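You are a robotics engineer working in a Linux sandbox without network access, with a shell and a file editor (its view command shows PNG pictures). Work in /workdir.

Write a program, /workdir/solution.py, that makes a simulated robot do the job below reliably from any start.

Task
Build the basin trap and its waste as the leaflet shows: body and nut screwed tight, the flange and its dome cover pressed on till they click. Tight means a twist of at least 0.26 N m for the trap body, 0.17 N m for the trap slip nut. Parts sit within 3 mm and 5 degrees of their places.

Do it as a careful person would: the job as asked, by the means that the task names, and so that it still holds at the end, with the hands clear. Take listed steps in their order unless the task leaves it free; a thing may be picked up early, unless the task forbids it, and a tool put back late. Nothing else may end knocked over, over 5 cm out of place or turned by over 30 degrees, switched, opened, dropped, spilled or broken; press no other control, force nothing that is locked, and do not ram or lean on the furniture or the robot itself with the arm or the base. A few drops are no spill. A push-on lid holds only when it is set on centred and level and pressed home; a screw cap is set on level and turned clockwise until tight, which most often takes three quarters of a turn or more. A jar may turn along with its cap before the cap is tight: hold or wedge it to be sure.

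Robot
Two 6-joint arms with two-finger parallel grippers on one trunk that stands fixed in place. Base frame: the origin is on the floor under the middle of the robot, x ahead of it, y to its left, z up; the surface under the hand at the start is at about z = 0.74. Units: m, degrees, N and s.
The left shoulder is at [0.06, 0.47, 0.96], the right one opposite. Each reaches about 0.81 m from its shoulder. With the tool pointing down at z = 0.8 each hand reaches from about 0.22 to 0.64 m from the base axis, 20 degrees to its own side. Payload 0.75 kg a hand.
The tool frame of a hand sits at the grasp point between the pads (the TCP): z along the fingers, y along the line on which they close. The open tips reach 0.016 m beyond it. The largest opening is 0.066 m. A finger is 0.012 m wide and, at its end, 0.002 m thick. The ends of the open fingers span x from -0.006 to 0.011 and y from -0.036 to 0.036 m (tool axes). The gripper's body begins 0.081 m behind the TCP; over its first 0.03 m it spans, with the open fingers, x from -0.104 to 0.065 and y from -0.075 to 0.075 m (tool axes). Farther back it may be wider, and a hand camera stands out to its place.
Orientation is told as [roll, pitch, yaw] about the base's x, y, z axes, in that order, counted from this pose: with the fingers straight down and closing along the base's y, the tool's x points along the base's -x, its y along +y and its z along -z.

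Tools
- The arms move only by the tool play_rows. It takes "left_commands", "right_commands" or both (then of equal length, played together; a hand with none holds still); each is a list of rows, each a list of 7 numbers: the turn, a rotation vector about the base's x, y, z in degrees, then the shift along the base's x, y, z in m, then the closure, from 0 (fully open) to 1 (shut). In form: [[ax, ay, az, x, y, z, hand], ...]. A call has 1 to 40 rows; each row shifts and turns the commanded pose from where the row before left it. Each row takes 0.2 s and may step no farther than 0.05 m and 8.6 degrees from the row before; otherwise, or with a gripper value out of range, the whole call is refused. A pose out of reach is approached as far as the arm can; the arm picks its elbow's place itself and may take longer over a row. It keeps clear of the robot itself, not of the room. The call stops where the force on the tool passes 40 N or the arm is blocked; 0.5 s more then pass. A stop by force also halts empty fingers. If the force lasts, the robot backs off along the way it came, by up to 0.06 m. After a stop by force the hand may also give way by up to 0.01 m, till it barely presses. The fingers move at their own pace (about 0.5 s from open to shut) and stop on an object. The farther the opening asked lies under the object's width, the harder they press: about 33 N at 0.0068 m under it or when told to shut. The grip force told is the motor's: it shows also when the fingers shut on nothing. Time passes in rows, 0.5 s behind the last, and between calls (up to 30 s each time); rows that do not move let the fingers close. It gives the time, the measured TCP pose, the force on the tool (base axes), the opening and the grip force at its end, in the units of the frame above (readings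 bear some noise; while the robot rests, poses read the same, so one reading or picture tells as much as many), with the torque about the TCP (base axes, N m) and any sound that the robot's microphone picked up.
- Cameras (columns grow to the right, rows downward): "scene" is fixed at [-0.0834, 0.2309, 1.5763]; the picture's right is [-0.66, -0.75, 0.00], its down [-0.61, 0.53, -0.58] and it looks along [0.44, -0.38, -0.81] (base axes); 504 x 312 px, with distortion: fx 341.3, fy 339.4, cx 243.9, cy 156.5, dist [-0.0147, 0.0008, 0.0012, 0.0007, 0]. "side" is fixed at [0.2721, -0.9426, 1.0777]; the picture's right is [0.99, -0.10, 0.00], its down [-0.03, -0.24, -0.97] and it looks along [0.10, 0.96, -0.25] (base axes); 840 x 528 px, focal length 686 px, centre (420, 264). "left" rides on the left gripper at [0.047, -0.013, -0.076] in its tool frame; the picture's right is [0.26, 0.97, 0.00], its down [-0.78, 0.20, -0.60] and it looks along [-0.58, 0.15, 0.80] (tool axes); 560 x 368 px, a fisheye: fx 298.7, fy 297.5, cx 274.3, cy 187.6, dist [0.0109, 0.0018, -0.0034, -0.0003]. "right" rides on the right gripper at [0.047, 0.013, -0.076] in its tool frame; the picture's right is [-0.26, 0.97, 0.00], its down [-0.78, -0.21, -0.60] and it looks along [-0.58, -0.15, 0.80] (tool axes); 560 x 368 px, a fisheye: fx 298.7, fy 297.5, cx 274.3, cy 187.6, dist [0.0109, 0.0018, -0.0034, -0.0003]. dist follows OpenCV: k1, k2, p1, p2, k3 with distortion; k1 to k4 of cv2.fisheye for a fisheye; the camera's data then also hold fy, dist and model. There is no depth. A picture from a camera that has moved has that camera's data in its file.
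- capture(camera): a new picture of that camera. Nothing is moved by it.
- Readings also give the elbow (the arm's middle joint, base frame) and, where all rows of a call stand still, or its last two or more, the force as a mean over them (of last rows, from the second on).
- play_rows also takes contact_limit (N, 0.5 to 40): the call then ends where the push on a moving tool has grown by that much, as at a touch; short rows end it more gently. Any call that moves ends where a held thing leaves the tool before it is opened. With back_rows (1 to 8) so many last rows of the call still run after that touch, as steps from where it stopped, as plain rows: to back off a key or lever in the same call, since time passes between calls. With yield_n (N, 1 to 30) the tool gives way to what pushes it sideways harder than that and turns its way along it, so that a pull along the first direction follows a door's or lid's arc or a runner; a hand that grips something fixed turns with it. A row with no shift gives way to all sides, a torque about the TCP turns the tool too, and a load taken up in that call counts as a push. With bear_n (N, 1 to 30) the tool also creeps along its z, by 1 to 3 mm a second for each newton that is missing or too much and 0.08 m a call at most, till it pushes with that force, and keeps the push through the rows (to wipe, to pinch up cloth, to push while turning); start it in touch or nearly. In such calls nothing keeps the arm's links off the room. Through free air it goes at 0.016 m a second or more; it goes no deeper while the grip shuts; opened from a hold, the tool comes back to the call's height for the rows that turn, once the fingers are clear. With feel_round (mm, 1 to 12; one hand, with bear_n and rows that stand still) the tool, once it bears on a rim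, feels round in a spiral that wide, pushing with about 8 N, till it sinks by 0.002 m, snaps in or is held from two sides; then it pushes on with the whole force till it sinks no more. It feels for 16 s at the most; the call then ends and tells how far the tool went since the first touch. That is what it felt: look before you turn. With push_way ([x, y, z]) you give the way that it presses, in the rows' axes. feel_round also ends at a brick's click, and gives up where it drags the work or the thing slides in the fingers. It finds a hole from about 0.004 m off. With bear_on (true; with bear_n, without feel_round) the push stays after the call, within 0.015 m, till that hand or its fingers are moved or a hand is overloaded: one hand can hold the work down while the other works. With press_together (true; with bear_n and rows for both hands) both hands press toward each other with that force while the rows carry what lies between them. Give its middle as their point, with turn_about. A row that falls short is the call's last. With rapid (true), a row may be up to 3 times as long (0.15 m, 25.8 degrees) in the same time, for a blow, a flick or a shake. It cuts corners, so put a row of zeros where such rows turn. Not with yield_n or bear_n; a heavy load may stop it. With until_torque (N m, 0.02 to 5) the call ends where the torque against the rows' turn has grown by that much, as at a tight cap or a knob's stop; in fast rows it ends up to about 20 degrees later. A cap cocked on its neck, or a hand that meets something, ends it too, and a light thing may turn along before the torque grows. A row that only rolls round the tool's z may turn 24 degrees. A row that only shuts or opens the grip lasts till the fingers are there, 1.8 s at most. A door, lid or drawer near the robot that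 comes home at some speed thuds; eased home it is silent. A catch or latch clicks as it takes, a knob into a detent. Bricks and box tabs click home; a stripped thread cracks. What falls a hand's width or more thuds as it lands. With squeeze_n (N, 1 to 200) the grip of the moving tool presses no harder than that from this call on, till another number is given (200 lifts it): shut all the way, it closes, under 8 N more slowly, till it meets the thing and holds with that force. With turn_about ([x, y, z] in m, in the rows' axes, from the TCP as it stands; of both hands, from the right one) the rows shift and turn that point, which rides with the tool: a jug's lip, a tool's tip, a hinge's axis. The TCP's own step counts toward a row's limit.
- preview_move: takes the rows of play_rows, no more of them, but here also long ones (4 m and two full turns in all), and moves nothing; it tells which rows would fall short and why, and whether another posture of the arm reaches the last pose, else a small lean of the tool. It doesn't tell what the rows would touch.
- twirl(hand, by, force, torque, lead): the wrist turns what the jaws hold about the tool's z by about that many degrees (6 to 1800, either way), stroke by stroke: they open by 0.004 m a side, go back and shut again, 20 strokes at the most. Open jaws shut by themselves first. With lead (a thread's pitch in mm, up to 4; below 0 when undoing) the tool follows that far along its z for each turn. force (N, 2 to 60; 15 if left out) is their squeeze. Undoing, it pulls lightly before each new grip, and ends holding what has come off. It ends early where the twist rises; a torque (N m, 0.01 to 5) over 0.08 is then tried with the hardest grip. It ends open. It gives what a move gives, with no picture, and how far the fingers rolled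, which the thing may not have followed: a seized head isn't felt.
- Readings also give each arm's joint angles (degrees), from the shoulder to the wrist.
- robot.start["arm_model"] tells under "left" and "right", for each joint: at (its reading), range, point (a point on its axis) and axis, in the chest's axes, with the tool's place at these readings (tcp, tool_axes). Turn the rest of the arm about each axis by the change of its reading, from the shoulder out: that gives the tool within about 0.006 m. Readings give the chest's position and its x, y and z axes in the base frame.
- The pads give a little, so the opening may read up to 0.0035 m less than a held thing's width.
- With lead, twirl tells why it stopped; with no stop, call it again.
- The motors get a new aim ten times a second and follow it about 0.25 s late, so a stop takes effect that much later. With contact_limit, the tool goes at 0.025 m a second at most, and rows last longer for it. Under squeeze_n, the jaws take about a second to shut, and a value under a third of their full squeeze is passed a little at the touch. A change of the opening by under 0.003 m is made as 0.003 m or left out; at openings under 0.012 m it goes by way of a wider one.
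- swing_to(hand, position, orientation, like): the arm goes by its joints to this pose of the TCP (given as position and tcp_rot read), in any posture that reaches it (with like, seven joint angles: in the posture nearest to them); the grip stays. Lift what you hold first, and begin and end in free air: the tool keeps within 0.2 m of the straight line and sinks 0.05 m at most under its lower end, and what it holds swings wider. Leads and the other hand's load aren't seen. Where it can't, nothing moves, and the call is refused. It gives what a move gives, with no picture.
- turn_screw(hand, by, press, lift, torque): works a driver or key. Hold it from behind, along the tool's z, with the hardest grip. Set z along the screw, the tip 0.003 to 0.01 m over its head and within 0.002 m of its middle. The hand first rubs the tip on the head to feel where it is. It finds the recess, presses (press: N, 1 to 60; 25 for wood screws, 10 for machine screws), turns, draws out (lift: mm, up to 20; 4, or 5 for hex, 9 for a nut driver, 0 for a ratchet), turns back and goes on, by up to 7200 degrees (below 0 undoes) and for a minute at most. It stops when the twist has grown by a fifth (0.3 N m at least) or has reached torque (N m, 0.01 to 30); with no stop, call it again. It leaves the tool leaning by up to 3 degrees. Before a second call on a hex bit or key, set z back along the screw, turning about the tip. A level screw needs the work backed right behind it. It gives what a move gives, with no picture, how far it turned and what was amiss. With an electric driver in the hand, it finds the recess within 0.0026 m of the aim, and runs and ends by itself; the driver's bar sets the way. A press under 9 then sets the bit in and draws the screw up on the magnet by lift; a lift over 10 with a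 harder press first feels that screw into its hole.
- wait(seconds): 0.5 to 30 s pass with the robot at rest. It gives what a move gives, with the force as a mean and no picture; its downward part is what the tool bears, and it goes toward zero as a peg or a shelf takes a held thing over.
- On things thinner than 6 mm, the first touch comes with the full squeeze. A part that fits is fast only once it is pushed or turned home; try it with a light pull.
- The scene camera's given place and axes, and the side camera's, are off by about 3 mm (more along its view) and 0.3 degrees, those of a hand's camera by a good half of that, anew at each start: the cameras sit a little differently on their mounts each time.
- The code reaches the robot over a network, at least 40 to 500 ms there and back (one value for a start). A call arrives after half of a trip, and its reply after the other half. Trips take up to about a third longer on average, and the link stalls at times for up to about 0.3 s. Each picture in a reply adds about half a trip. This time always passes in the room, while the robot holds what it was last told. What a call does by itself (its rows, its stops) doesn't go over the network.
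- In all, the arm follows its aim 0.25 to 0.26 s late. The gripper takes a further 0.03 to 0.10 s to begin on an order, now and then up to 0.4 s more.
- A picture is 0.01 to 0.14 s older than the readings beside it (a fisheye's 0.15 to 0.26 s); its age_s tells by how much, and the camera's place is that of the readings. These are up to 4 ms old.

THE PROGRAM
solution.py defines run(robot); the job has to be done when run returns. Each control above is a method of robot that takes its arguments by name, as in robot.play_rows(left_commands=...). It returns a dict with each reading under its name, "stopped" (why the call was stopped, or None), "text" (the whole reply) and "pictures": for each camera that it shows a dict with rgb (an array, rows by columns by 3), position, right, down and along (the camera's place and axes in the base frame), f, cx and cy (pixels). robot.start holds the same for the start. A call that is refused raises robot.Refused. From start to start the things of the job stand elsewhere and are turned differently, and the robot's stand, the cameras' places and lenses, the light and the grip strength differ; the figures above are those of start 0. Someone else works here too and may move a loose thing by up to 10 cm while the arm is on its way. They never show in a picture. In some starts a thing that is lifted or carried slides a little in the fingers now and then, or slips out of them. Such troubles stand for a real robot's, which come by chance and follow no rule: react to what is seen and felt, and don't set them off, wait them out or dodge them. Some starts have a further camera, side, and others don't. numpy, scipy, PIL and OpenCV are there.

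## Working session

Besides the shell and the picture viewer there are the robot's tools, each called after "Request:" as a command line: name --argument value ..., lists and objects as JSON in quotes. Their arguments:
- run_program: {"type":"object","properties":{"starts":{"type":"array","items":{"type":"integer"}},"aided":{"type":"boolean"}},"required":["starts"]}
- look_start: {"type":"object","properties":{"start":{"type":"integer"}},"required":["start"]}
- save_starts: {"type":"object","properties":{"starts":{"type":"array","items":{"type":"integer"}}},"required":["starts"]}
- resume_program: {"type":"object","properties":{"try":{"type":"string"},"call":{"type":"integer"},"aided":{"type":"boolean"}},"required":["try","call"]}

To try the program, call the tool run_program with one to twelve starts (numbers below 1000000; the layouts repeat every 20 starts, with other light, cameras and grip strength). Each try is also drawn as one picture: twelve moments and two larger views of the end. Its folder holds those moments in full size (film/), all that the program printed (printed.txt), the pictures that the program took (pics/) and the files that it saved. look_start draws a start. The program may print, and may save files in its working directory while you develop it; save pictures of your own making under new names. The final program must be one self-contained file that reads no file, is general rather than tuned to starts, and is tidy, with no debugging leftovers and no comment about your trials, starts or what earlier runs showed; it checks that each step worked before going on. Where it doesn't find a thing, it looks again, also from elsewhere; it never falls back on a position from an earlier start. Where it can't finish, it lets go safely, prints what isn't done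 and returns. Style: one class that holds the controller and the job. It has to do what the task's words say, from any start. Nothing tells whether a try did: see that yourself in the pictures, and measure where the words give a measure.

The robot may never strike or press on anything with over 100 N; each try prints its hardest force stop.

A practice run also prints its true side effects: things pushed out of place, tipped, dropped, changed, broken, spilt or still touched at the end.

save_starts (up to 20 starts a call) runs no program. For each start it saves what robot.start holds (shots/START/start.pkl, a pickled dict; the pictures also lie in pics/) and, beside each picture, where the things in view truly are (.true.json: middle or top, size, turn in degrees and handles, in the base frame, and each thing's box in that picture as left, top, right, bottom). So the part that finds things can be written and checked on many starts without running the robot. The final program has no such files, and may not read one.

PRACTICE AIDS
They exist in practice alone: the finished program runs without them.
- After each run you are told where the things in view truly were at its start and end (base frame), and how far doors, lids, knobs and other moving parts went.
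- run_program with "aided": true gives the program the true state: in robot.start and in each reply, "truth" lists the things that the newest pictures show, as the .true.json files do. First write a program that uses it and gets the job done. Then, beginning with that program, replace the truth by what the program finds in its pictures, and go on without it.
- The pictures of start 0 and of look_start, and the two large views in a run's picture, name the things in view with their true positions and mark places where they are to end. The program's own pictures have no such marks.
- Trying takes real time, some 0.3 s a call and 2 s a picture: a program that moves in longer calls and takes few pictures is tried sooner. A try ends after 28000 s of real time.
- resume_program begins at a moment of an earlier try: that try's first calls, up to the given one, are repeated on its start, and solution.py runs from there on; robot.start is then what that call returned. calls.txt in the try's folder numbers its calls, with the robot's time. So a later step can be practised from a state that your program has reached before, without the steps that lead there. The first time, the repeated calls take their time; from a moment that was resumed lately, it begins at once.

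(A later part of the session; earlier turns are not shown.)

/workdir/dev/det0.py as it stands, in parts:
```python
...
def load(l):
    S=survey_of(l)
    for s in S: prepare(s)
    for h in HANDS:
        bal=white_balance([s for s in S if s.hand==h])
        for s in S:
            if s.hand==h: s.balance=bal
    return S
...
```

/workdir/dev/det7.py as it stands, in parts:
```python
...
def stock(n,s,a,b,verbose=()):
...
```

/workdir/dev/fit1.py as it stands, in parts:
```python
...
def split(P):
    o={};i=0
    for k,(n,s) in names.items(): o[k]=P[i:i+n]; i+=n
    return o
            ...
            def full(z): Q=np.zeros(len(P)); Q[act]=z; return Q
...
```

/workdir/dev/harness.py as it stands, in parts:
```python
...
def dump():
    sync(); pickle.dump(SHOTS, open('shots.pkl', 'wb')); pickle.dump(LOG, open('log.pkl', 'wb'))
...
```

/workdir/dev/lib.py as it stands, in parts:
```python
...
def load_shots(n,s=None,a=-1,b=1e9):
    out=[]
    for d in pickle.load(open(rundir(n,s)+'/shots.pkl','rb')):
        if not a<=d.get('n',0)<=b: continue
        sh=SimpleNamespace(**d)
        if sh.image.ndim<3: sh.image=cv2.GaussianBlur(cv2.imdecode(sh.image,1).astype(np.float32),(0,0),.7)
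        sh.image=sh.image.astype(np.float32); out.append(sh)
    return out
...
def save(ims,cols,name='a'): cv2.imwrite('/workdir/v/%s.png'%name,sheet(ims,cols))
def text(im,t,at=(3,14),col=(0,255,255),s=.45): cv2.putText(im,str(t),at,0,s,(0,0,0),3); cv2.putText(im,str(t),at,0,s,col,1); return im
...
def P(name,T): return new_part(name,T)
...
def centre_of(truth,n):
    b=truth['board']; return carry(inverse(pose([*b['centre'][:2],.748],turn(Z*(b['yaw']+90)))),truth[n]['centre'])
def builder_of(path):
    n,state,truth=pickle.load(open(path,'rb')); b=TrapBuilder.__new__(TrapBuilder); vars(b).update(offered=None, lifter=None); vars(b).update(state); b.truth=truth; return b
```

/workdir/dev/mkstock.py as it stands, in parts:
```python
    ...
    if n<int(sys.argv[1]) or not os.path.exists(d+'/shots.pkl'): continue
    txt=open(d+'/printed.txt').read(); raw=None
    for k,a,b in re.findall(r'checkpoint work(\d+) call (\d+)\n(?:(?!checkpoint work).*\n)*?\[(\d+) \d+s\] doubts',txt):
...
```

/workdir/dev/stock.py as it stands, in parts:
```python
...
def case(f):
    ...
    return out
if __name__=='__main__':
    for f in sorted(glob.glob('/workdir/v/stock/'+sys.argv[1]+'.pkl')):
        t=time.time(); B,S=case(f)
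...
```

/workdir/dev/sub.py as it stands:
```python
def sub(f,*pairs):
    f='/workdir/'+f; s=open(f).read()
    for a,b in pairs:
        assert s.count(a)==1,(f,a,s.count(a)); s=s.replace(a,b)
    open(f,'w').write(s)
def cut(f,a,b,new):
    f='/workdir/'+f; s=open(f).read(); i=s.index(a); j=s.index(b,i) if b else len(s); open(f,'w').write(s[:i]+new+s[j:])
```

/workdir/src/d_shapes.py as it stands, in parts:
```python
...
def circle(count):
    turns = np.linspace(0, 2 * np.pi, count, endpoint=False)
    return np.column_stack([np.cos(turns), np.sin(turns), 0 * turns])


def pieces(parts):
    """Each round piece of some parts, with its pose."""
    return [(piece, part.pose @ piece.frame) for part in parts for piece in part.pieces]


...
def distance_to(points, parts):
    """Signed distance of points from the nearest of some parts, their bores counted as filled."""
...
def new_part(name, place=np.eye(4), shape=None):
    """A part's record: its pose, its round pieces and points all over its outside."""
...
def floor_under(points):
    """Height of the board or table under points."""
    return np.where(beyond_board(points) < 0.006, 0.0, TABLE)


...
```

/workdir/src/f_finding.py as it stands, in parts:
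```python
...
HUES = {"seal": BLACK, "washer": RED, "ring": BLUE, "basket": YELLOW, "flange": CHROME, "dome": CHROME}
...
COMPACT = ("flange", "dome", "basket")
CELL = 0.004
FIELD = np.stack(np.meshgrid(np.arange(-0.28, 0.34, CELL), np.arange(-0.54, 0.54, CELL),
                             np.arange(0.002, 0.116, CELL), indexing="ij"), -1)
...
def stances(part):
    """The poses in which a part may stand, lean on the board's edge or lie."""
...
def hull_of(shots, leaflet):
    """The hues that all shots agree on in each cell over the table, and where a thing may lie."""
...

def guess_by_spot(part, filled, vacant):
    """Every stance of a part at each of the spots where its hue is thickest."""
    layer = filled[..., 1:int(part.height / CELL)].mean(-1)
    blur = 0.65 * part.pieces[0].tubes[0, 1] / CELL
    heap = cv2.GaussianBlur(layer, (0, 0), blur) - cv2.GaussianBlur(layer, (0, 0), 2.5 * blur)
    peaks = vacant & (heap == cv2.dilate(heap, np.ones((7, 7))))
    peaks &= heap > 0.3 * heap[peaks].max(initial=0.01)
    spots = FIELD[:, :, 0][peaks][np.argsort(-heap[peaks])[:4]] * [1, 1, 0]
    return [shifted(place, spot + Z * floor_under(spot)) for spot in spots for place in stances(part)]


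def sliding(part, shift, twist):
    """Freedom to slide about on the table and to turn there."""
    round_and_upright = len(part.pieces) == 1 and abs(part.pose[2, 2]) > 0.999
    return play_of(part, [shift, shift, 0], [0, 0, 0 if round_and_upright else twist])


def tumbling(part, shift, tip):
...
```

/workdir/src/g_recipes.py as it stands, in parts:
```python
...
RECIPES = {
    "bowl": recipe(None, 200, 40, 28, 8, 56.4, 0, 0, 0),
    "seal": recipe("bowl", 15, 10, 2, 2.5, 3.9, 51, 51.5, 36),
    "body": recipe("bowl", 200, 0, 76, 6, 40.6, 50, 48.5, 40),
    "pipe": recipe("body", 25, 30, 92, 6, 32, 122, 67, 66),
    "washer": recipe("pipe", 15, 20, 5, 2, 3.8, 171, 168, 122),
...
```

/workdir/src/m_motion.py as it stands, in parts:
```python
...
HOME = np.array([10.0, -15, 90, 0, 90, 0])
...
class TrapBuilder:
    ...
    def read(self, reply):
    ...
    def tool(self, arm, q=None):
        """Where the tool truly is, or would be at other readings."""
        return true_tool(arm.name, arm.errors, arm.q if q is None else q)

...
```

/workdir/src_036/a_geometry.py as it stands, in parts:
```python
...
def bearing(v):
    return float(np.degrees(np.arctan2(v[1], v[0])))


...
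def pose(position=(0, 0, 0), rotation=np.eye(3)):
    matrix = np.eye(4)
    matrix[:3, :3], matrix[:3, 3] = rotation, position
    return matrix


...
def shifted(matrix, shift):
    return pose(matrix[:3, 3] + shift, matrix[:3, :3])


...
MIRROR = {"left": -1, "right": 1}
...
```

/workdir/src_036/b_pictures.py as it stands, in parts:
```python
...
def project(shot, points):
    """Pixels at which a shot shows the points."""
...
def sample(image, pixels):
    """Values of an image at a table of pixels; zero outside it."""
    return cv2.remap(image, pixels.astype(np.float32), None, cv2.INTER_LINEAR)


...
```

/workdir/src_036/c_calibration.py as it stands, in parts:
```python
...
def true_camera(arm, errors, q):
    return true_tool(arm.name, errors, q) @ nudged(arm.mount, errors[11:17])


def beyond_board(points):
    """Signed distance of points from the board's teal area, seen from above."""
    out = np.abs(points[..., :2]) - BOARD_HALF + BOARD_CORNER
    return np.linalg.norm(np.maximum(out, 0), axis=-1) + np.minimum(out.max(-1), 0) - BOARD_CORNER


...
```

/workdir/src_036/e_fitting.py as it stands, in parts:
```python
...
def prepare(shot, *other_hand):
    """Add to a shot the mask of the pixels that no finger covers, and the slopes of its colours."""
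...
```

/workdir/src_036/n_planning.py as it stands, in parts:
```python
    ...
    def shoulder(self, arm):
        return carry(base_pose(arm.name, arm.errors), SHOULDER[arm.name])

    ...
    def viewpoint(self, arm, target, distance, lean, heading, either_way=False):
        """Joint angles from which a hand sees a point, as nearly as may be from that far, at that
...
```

```bash
cd /workdir && cat > /tmp/e1.py <<'EOF'
exec(open('/workdir/dev/sub.py').read())
cut('src/f_finding.py','def guess_by_spot','def sliding','''def guess_by_spot(part, filled, vacant):
    """Every stance of a part at each of the spots where its hue is thickest. Chrome may show
    its outline only, so rings are filled in, and then lines are wiped out."""
    layer = filled[..., 1:int(part.height / CELL)].mean(-1)
    radius = part.pieces[0].tubes[:, 1].max() / CELL
    for operation, size in ((cv2.MORPH_CLOSE, 1.4), (cv2.MORPH_OPEN, 0.8)):
        disc = cv2.getStructuringElement(cv2.MORPH_ELLIPSE, (int(size * radius) | 1,) * 2)
        layer = cv2.morphologyEx(layer, operation, disc)
    blur = 0.65 * part.pieces[0].tubes[0, 1] / CELL
    heap = cv2.GaussianBlur(layer, (0, 0), blur) - cv2.GaussianBlur(layer, (0, 0), 2.5 * blur)
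    peaks = vacant & (heap == cv2.dilate(heap, np.ones((7, 7))))
    peaks &= heap > 0.2 * heap[peaks].max(initial=0.01)
    spots = FIELD[:, :, 0][peaks][np.argsort(-heap[peaks])[:5]] * [1, 1, 0]
    return [shifted(place, spot + Z * floor_under(spot)) for spot in spots for place in stances(part)]


''')
EOF
python /tmp/e1.py; cat > dev/spots.py <<'EOF'
"""rank of the true place among the spots of guess_by_spot"""
exec(open('/workdir/dev/stock.py').read().split("if __name__")[0])
import os
for f in sorted(glob.glob('/workdir/v/stock/'+sys.argv[1]+'.pkl')):
    B,S=case(f); hull,vac=hull_of(S,B.leaflet); tr=S[-1].truth; out={}
    for n in COMPACT:
        if n in B.done: continue
        others=[P(k,pose(centre_of(tr,k)-Z*new_part(k).height/2)) for k in RECIPES if k!=n and not (k=='dome' and n!='dome')]
        free=vac&(distance_to(FIELD[:,:,3].reshape(-1,3),others).reshape(vac.shape)>.008)
        out[n]=(hull[...,HUES[n]].astype(np.float16),free,centre_of(tr,n),tr[n]['tilt'])
    pickle.dump(out,open(f.replace('/stock/','/spots/'),'wb'))
EOF
mkdir -p v/spots; (OMP_NUM_THREADS=1 python dev/spots.py '3*' & OMP_NUM_THREADS=1 python dev/spots.py '41*'; wait); ls v/spots | wc -l
cat > dev/spots2.py <<'EOF'
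exec(open('/workdir/dev/lib.py').read())
import os
D=[(os.path.basename(f)[:-4],n,v) for f in sorted(glob.glob('/workdir/v/spots/*.pkl')) for n,v in pickle.load(open(f,'rb')).items()]
def ranks(cl,op,pen=0):
    R={n:[] for n in COMPACT}
    for f,n,(filled,vacant,c,tilt) in D:
        part=new_part(n); layer = filled[..., 1:int(part.height / CELL)].astype(np.float32).mean(-1)
        radius = part.pieces[0].tubes[:, 1].max() / CELL
        for operation, size in ((cv2.MORPH_CLOSE, cl), (cv2.MORPH_OPEN, op)):
            if size: layer = cv2.morphologyEx(layer, operation, cv2.getStructuringElement(cv2.MORPH_ELLIPSE, (int(size * radius) | 1,) * 2))
        blur = 0.65 * part.pieces[0].tubes[0, 1] / CELL
        heap = cv2.GaussianBlur(layer, (0, 0), blur) - cv2.GaussianBlur(layer, (0, 0), 2.5 * blur)
        peaks = vacant & (heap == cv2.dilate(heap, np.ones((7, 7))))
        heap=heap/(1+pen*np.maximum(beyond_board(FIELD[:,:,0])-.07,0))
        spots = FIELD[:, :, 0][peaks][np.argsort(-heap[peaks])]; d=np.linalg.norm((spots-c)[:,:2],axis=1)
        k=np.flatnonzero(d<.014); R[n].append((int(k[0]) if len(k) else 99,f,d.min()*1e3))
    return R
for cl,op,pen in [(0,0,0),(0,0,10),(1.4,.8,0),(1.4,.8,10),(1.4,0,10),(1.0,.8,10),(1.4,1.2,10),(1.8,1.2,10)]:
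    R=ranks(cl,op,pen); print(cl,op,pen)
    for n in R: print('   ',n,'err %.1f'%np.mean([r[2] for r in R[n] if r[0]<99]),' '.join('%s:%d'%(f,k) for k,f,d in R[n] if k>1))
EOF
python dev/spots2.py
```

```text
65
0 0 0
    flange err 7.3 36_54_3:99 36_54_4:99 41_48_1:99 41_48_3:99 41_52_0:99 41_55_0:99 41_61_1:4 41_61_2:99 41_61_3:99 41_61_4:99 41_61_5:99 41_61_6:99 41_64_2:99
    dome err 5.0 36_54_2:99 41_43_2:99 41_43_4:99 41_43_5:3 41_48_2:2 41_55_1:99 41_55_2:99 41_55_3:99 41_55_4:5 41_55_5:99 41_55_6:9 41_61_1:99 41_61_3:99 41_61_4:99 41_64_1:99 41_64_2:99
    basket err 1.6 36_42_4:99
0 0 10
    flange err 7.3 36_54_3:99 36_54_4:99 41_48_1:99 41_48_3:99 41_52_0:99 41_55_0:99 41_61_1:3 41_61_2:99 41_61_3:99 41_61_4:99 41_61_5:99 41_61_6:99 41_64_2:99
    dome err 5.0 36_54_2:99 41_43_2:99 41_43_4:99 41_43_5:3 41_48_2:2 41_55_1:99 41_55_2:99 41_55_3:99 41_55_4:4 41_55_5:99 41_55_6:9 41_61_1:99 41_61_3:99 41_61_4:99 41_64_1:99 41_64_2:99
    basket err 1.6 36_42_4:99
1.4 0.8 0
    flange err 5.3 36_54_3:99 36_54_4:99 41_61_2:99 41_61_3:99 41_61_5:99 41_61_6:99 41_64_2:99
    dome err 3.3 36_54_2:99 41_55_1:99 41_55_2:99 41_55_3:99 41_55_5:99 41_61_6:99
    basket err 1.6 36_42_4:99
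1.4 0.8 10
    flange err 5.3 36_54_3:99 36_54_4:99 41_61_2:99 41_61_3:99 41_61_5:99 41_61_6:99 41_64_2:99
    dome err 3.3 36_54_2:99 41_55_1:99 41_55_2:99 41_55_3:99 41_55_5:99 41_61_6:99
    basket err 1.6 36_42_4:99
1.4 0 10
    flange err 5.5 36_54_3:99 36_54_4:99 36_60_0:99 41_48_3:99 41_52_0:3 41_61_2:99 41_61_3:99 41_61_5:99 41_61_6:99 41_64_2:99
    dome err 3.6 36_54_2:99 41_55_1:99 41_55_2:99 41_55_3:99 41_55_5:99 41_55_6:99 41_61_6:99
    basket err 1.6 36_42_4:99
1.0 0.8 10
    flange err 5.2 36_54_3:99 36_54_4:99 36_60_0:99 41_48_3:99 41_52_0:2 41_61_1:2 41_61_2:99 41_61_3:99 41_61_4:99 41_61_5:99 41_61_6:99 41_64_2:99
    dome err 3.9 36_54_2:99 36_60_0:99 41_43_5:2 41_55_1:99 41_55_2:99 41_55_3:99 41_55_4:3 41_55_5:99 41_55_6:7 41_61_3:2 41_61_6:99
    basket err 1.6 36_42_4:99
1.4 1.2 10
    flange err 4.5 36_54_2:99 36_54_3:99 36_54_4:99 37_45_6:99 41_61_2:99 41_61_3:99 41_61_5:4 41_61_6:99 41_64_2:99
    dome err 3.0 36_54_2:99 41_55_1:99 41_55_2:99 41_55_3:99 41_55_5:99 41_61_6:99
    basket err 1.6 36_42_4:99
1.8 1.2 10
    flange err 5.0 36_54_2:99 36_54_3:99 36_54_4:99 37_45_6:99 41_61_2:99 41_61_3:99 41_61_5:3 41_61_6:2 41_64_2:99
    dome err 3.4 36_54_2:99 41_55_1:99 41_55_2:99 41_55_3:99 41_55_4:2 41_55_6:99 41_61_6:99
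    basket err 1.6 36_42_4:99
```

```bash
cd /workdir && cat > dev/spots3.py <<'EOF'
exec(open('/workdir/dev/lib.py').read())
ims=[]
for f,n in [('36_54_2','dome'),('41_55_1','dome'),('41_55_3','dome'),('41_55_5','dome'),('41_61_6','dome'),('36_54_3','flange'),('41_61_2','flange'),('41_64_2','flange'),('36_42_4','basket')]:
    filled,vac,t,tilt=pickle.load(open('/workdir/v/spots/%s.pkl'%f,'rb'))[n]; part=new_part(n)
    layer=filled[...,1:int(part.height/CELL)].astype(np.float32).mean(-1); c=np.rint((t-FIELD[0,0,0])/CELL).astype(int)
    i=np.dstack([np.clip(layer*400,0,255)]*3); i[~vac,0]+=70; i=cv2.resize(np.clip(i,0,255).astype(np.uint8),None,fx=2.4,fy=2.4,interpolation=0)
    cv2.circle(i,(int(c[1]*2.4),int(c[0]*2.4)),20,(0,0,255),1); ims.append(text(i[::-1,::-1].copy(),f+' '+n+' %d'%tilt))
save(ims,3)
EOF
python dev/spots3.py
```

```text
(no output)
```

View /workdir/v/a.png

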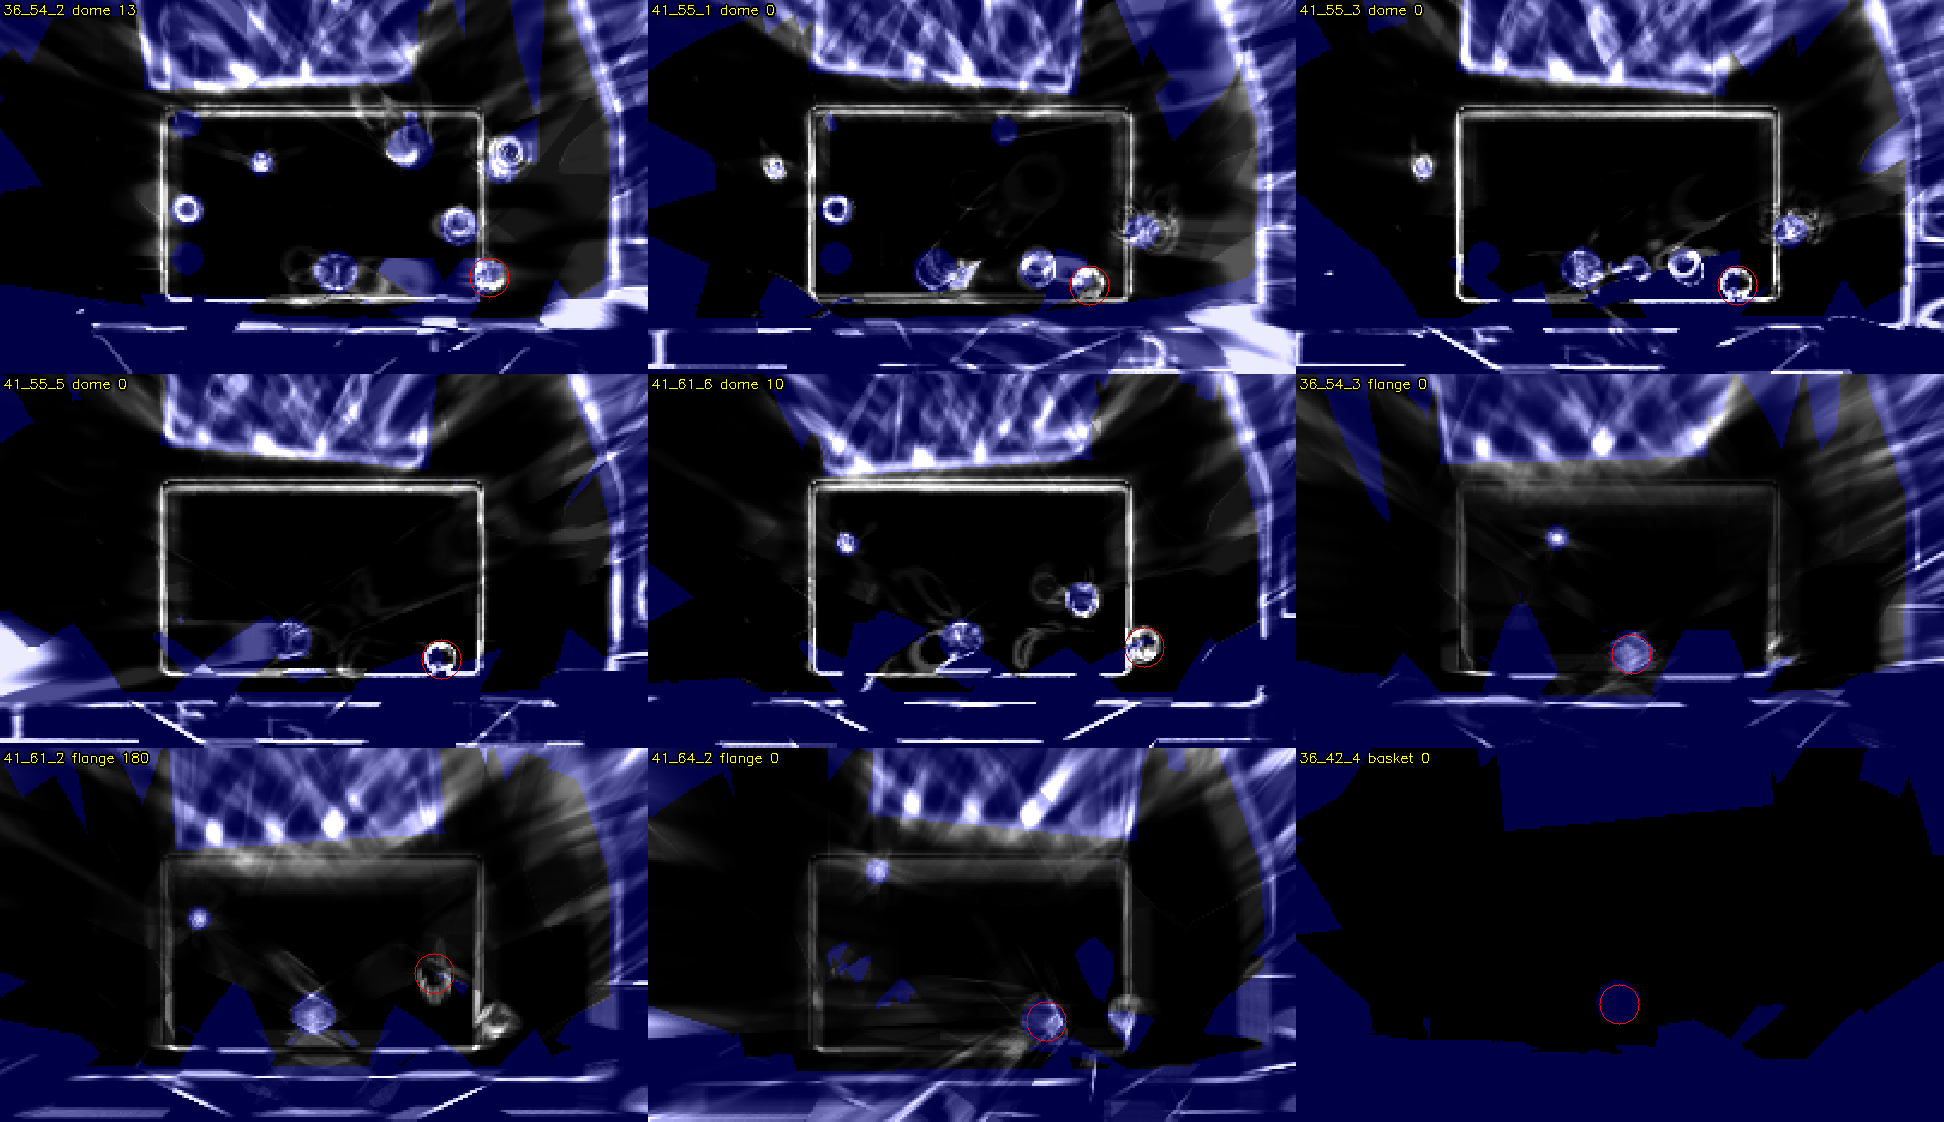

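```bash
cd /workdir && cat > dev/cover.py <<'EOF'
exec(open('/workdir/dev/lib.py').read())
ims=[]
lens=load_shots(41,55,0,6)[0].lens
def cover(B,spots):
    V=np.zeros(FIELD.shape[:2]); B.unknown_height=.115; g=FIELD[:,:,0]
    for arm in B.arms: arm.q=HOME.copy(); arm.held=None; arm.gap=.066
    for arm in B.arms:
        side=MIRROR[arm.name]
        for x,y,sw in spots:
            p=np.array([x,side*y,0]); q=B.viewpoint(arm,p,.27,10,bearing(p-B.shoulder(arm))+side*sw+B.chance.uniform(-25,25))
            if q is None: continue
            sh=SimpleNamespace(lens=lens,tool=B.tool(arm,q),gap=.066,camera=true_camera(arm,arm.errors,q),image=np.full((368,560,3),128,np.float32)); prepare(sh)
            V+=sample(sh.free,project(sh,g))*(np.linalg.norm(g-sh.camera[:3,3],axis=-1)<.45)
    return V
for spots in eval(sys.argv[1]):
    Vs=[cover(builder_of(f),spots) for f in ['runs/041_start55/ck_work4.pkl','runs/041_start61/ck_work2.pkl','runs/041_start43/ck_work2.pkl']]
    near=(beyond_board(FIELD[:,:,0])<.08)&(FIELD[:,:,0,0]>-.18)&(FIELD[:,:,0,0]<.18)
    print([( round(float((V[near]<1).mean()),3),round(float((V[near]<2).mean()),3)) for V in Vs])
    for V in Vs:
        i=cv2.applyColorMap(np.clip(V*50,0,255).astype(np.uint8),cv2.COLORMAP_VIRIDIS); i[abs(beyond_board(FIELD[:,:,0]))<.002]=255
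        ims.append(cv2.resize(i,None,fx=2,fy=2,interpolation=0)[::-1,::-1].copy())
save(ims,3)
EOF
time python dev/cover.py "[OVERVIEW, OVERVIEW+[(-.15,-.18,-45)], OVERVIEW+[(-.15,-.18,-45),(-.14,-.06,-50)], [(-.1,-.08,0),(.07,-.1,20),(.08,-.3,-40),(-.03,-.3,50),(-.1,-.3,-70),(-.15,-.19,-20)]]"
```

```text
[(0.003, 0.07), (0.004, 0.093), (0.021, 0.133)]
[(0.0, 0.017), (0.0, 0.022), (0.0, 0.053)]
[(0.0, 0.021), (0.004, 0.011), (0.0, 0.035)]
[(0.0, 0.009), (0.0, 0.032), (0.0, 0.077)]
real	0m18.174s
user	0m18.183s
sys	0m0.172s
```

View /workdir/v/a.png

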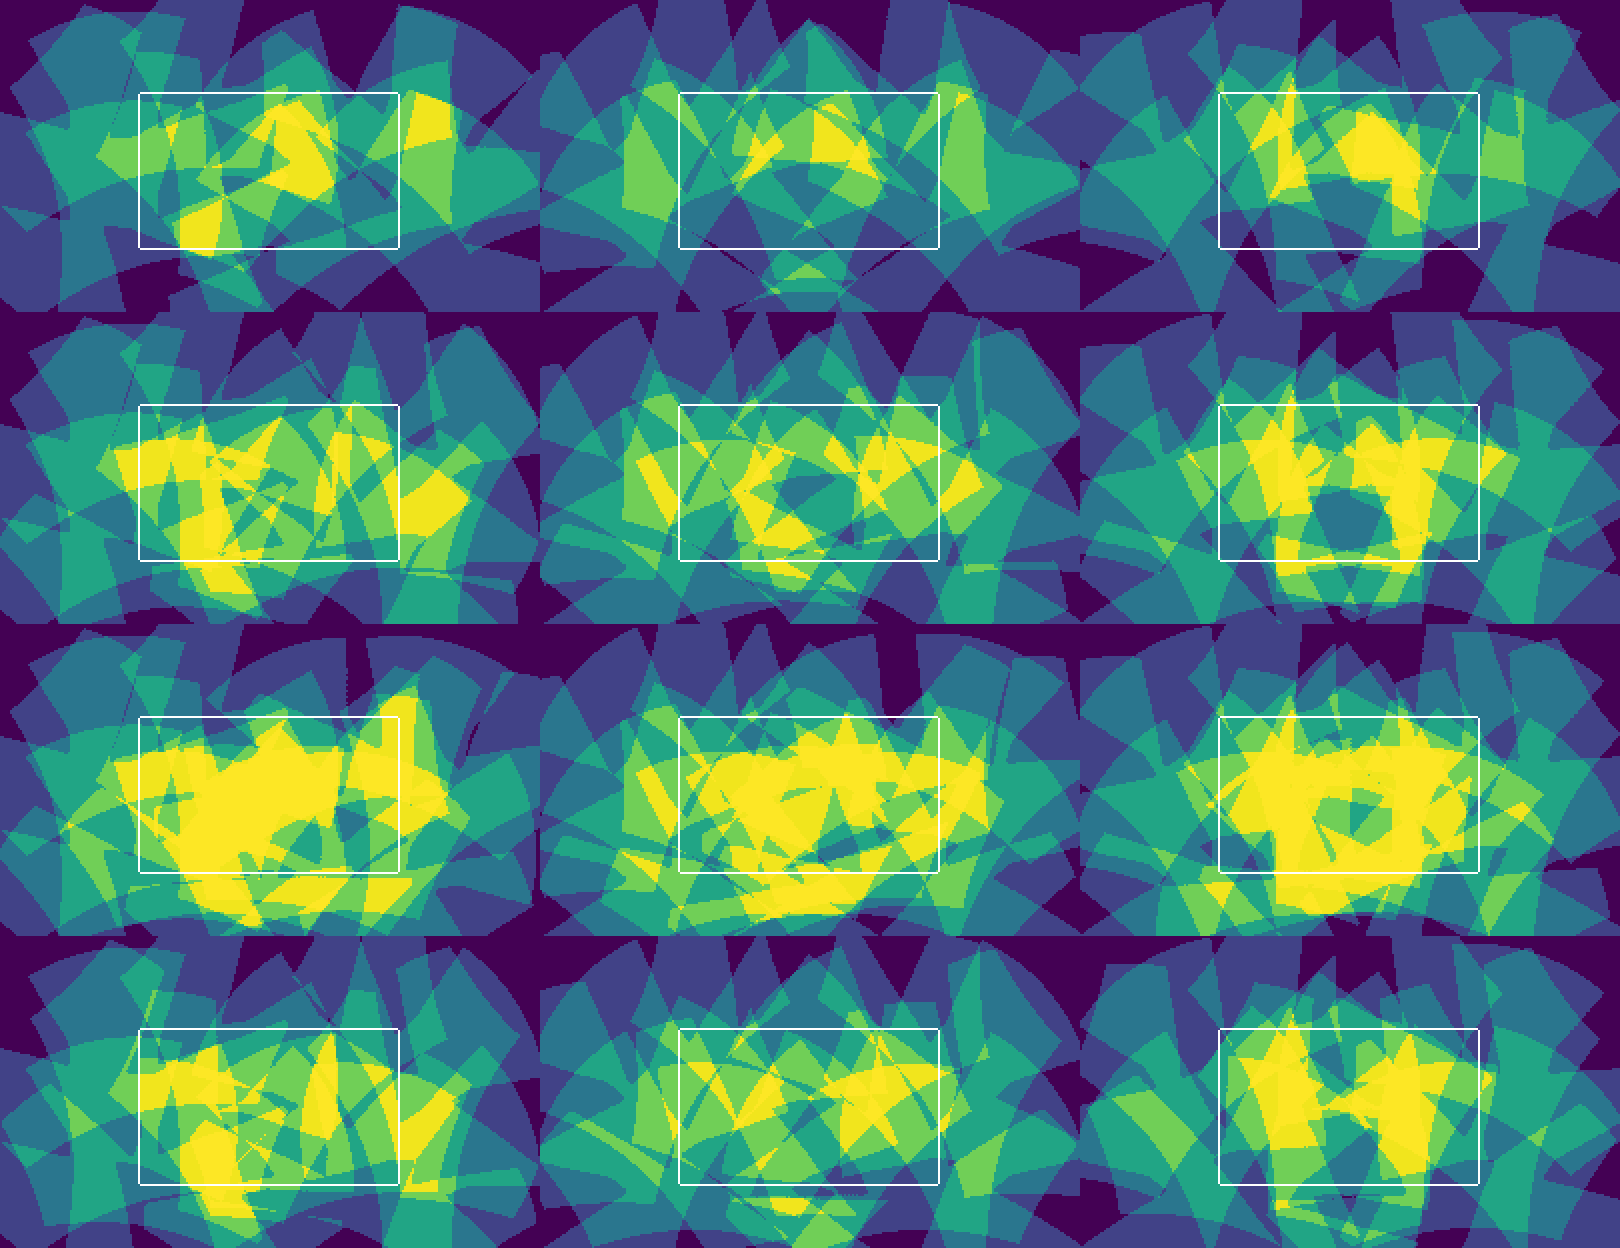

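```bash
cd /workdir && grep -h -H "SETBACK\|SOUND" runs/03[6-9]*/printed.txt runs/041*/printed.txt | grep -v "snap" | sed 's/runs\///; s/\/printed.txt//' | cut -c1-210
```

```text
036_start42:[53 164s] SETBACK the bowl is not where it was ['work', 'carry_on', 'build_in', 'build_in', 'place_bowl', 'fetch', 'pick']
036_start42:[312 688s] SETBACK the seal would not go home ['work', 'work', 'carry_on', 'build_in', 'build_in', 'seat']
036_start42:[443 993s] SETBACK the seal would not go home ['work', 'work', 'carry_on', 'build_in', 'build_in', 'seat']
036_start42:[1094 2350s] SETBACK the left hand cannot go straight on ['work', 'work', 'carry_on', 'build_in', 'build_in', 'let_go', 'go']
036_start45:[53 165s] SETBACK the bowl is not where it was ['work', 'carry_on', 'build_in', 'build_in', 'place_bowl', 'fetch', 'pick']
036_start45:[273 654s] SETBACK the seal would not go home ['work', 'work', 'carry_on', 'build_in', 'build_in', 'seat']
036_start45:[541 1241s] SETBACK the body would not come tight ['work', 'work', 'carry_on', 'build_in', 'build_in', 'screw']
036_start45:[757 1752s] SETBACK the body would not come tight ['work', 'work', 'carry_on', 'build_in', 'build_in', 'screw']
036_start45:[944 2198s] SETBACK the arm was stopped: stopped in row 11 (left hand): the held thing left the tool; the commanded pose is now the measured one ['work', 'carry_on', 'build_in', 'build_in', 'screw',
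036_start45:[1152 2691s] SETBACK the body would not come tight ['work', 'work', 'carry_on', 'build_in', 'build_in', 'screw']
036_start45:[1286 3022s] SETBACK the arm was stopped: stopped in row 4 (left hand): the force on the tool passed its limit at 48 N (the readings are from after the stop); the commanded pose is now the measured 
036_start45:    if s.setbacks > MAX_SETBACKS: raise RuntimeError('too many setbacks')
036_start45:    if s.setbacks > MAX_SETBACKS: raise RuntimeError('too many setbacks')
036_start49:[300 668s] SETBACK no hand can take the pipe ['work', 'carry_on', 'build_in', 'build_in', 'mount', 'fetch', 'restage']
036_start49:[439 1011s] SETBACK the pipe would not go home ['work', 'work', 'carry_on', 'build_in', 'build_in', 'seat']
036_start49:[572 1343s] SETBACK the pipe would not go home ['work', 'work', 'carry_on', 'build_in', 'build_in', 'seat']
036_start49:[706 1668s] SETBACK the pipe would not go home ['work', 'work', 'carry_on', 'build_in', 'build_in', 'seat']
036_start49:[837 1985s] SETBACK the pipe would not go home ['work', 'work', 'carry_on', 'build_in', 'build_in', 'seat']
036_start49:[1238 2824s] SETBACK the nut would not come tight ['work', 'work', 'carry_on', 'build_in', 'build_in', 'screw']
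036_start49:[1448 3299s] SETBACK the nut would not come tight ['work', 'work', 'carry_on', 'build_in', 'build_in', 'screw']
036_start49:    if s.setbacks > MAX_SETBACKS: raise RuntimeError('too many setbacks')
036_start49:    if s.setbacks > MAX_SETBACKS: raise RuntimeError('too many setbacks')
036_start54:[78 221s] SETBACK the bowl is not where it was ['work', 'carry_on', 'build_in', 'build_in', 'place_bowl', 'fetch', 'pick']
036_start54:[291 762s] SETBACK the seal would not go home ['work', 'work', 'carry_on', 'build_in', 'build_in', 'seat']
036_start54:[1197 2710s] SETBACK the flange would not go home ['work', 'work', 'carry_on', 'build_in', 'build_in', 'seat']
036_start54:[1230 2816s] SETBACK the flange is not to be seen ['work', 'work', 'carry_on', 'build_in', 'build_in']
036_start60:[974 1863s] SETBACK the dome is not where it was ['work', 'carry_on', 'build_in', 'build_in', 'mount', 'fetch', 'pick']
037_start45:[506 1118s] SETBACK the arm was stopped: stopped in row 2 (right hand): the held thing left the tool; the commanded pose is now the measured one ['work', 'carry_on', 'build_in', 'build_in', 'screw',
037_start45:[568 1274s] SETBACK the body did not stay where it was put ['carry_on', 'build_in', 'build_in', 'mount', 'fetch', 'restage', 'set_down']
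037_start45:[596 1349s] SETBACK the stack is not to be seen ['work', 'work', 'take_stock', 'take_stock', 'find_stack_anywhere']
037_start45:[636 1495s] SETBACK the body is not where it was ['carry_on', 'build_in', 'build_in', 'mount', 'fetch', 'restage', 'pick']
037_start45:    if s.setbacks > MAX_SETBACKS: raise RuntimeError('too many setbacks')
037_start45:    if s.setbacks > MAX_SETBACKS: raise RuntimeError('too many setbacks')
038_start45:[870 1814s] SETBACK the arm was stopped: stopped in row 1 (right hand): the held thing left the tool; the commanded pose is now the measured one ['build_in', 'mount', 'fetch', 'pick', 'close_on', 'c
038_start45:[911 1922s] SETBACK the fingers did not close on the flange as they should ['build_in', 'build_in', 'mount', 'fetch', 'pick', 'close_on', 'close_on']
041_start43:[62 189s] SETBACK the arm was stopped: stopped in row 5 (left hand): the held thing left the tool; the commanded pose is now the measured one ['build_in', 'build_in', 'place_bowl', 'set_down', 'brin
041_start43:[334 852s] SETBACK the lifted stack is not where it should be ['build_in', 'build_in', 'screw', 'tighten', 'tighten', 'brace', 'brace']
041_start43:[747 1659s] SETBACK the nut is not where it was ['work', 'carry_on', 'build_in', 'build_in', 'mount', 'fetch', 'pick']
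041_start43:[1158 2421s] SETBACK the basket cannot be brought to its place as it is held ['work', 'carry_on', 'build_in', 'build_in', 'mount', 'bring', 'bring']
041_start43:[1253 2649s] SETBACK the dome is not to be seen ['work', 'work', 'carry_on', 'build_in', 'build_in']
041_start46:[895 1650s] SETBACK the nut is not on the stack ['work', 'carry_on', 'build_in', 'build_in', 'screw', 'inspect', 'inspect']
041_start46:[1178 2230s] SETBACK the dome is not to be seen ['work', 'work', 'carry_on', 'build_in', 'build_in']
041_start48:[579 950s] SETBACK the body is not on the stack ['work', 'carry_on', 'build_in', 'build_in', 'screw', 'inspect', 'inspect']
041_start48:[636 1149s] SETBACK the fingers did not close on the body as they should ['build_in', 'build_in', 'screw', 'take_hold', 'take_hold', 'close_on', 'close_on']
041_start48:[1322 2257s] SETBACK the nut is not on the stack ['work', 'carry_on', 'build_in', 'build_in', 'screw', 'inspect', 'inspect']
041_start49:[468 759s] SETBACK the body is not on the stack ['work', 'carry_on', 'build_in', 'build_in', 'screw', 'inspect', 'inspect']
041_start49:[1224 2022s] SETBACK the basket cannot be brought to its place as it is held ['work', 'carry_on', 'build_in', 'build_in', 'mount', 'bring', 'bring']
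041_start55:[493 859s] SETBACK the body is stiff, but not home ['work', 'work', 'carry_on', 'build_in', 'build_in', 'screw']
041_start55:[658 1182s] SETBACK the body is not on the stack ['work', 'carry_on', 'build_in', 'build_in', 'screw', 'inspect', 'inspect']
041_start55:   [977] SOUND ['heard: thud']
041_start55:[980 1849s] SETBACK the washer is not on the stack ['work', 'carry_on', 'build_in', 'build_in', 'seat', 'inspect', 'inspect']
041_start55:[1558 2864s] SETBACK the dome is not to be seen ['work', 'work', 'carry_on', 'build_in', 'build_in']
041_start55:[1595 2972s] SETBACK the dome is not to be seen ['work', 'work', 'carry_on', 'build_in', 'build_in']
041_start55:[1625 3061s] SETBACK the dome is not to be seen ['work', 'work', 'carry_on', 'build_in', 'build_in']
041_start55:[1654 3152s] SETBACK the dome is not to be seen ['work', 'work', 'carry_on', 'build_in', 'build_in']
041_start55:    if s.setbacks > MAX_SETBACKS: raise KeyboardInterrupt('too many setbacks')
041_start61:[836 1882s] SETBACK the flange is not in the hand as it should be ['build_in', 'build_in', 'mount', 'sight', 'sight', 'check_hold', 'check_hold']
041_start61:   [844] SOUND ['heard: thud']
041_start61:[886 2068s] SETBACK the flange is not where it was ['carry_on', 'build_in', 'build_in', 'mount', 'fetch', 'restage', 'pick']
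041_start61:[925 2209s] SETBACK the flange is not to be seen ['work', 'work', 'carry_on', 'build_in', 'build_in']
041_start61:[964 2359s] SETBACK the flange is not to be seen ['work', 'work', 'carry_on', 'build_in', 'build_in']
041_start61:[1003 2503s] SETBACK the flange is not to be seen ['work', 'work', 'carry_on', 'build_in', 'build_in']
041_start61:[1038 2632s] SETBACK the flange is not to be seen ['work', 'work', 'carry_on', 'build_in', 'build_in']
041_start61:[1077 2780s] SETBACK the flange is not to be seen ['work', 'work', 'carry_on', 'build_in', 'build_in']
041_start61:    if s.setbacks > MAX_SETBACKS: raise KeyboardInterrupt('too many setbacks')
041_start64:[226 495s] SETBACK the arm was stopped: stopped in row 8 (right hand): the held thing left the tool; the commanded pose is now the measured one ['mount', 'fetch', 'restage', 'set_down', 'bring', 'br
041_start64:[1058 1818s] SETBACK the flange is not in the hand as it should be ['build_in', 'build_in', 'mount', 'sight', 'sight', 'check_hold', 'check_hold']
```

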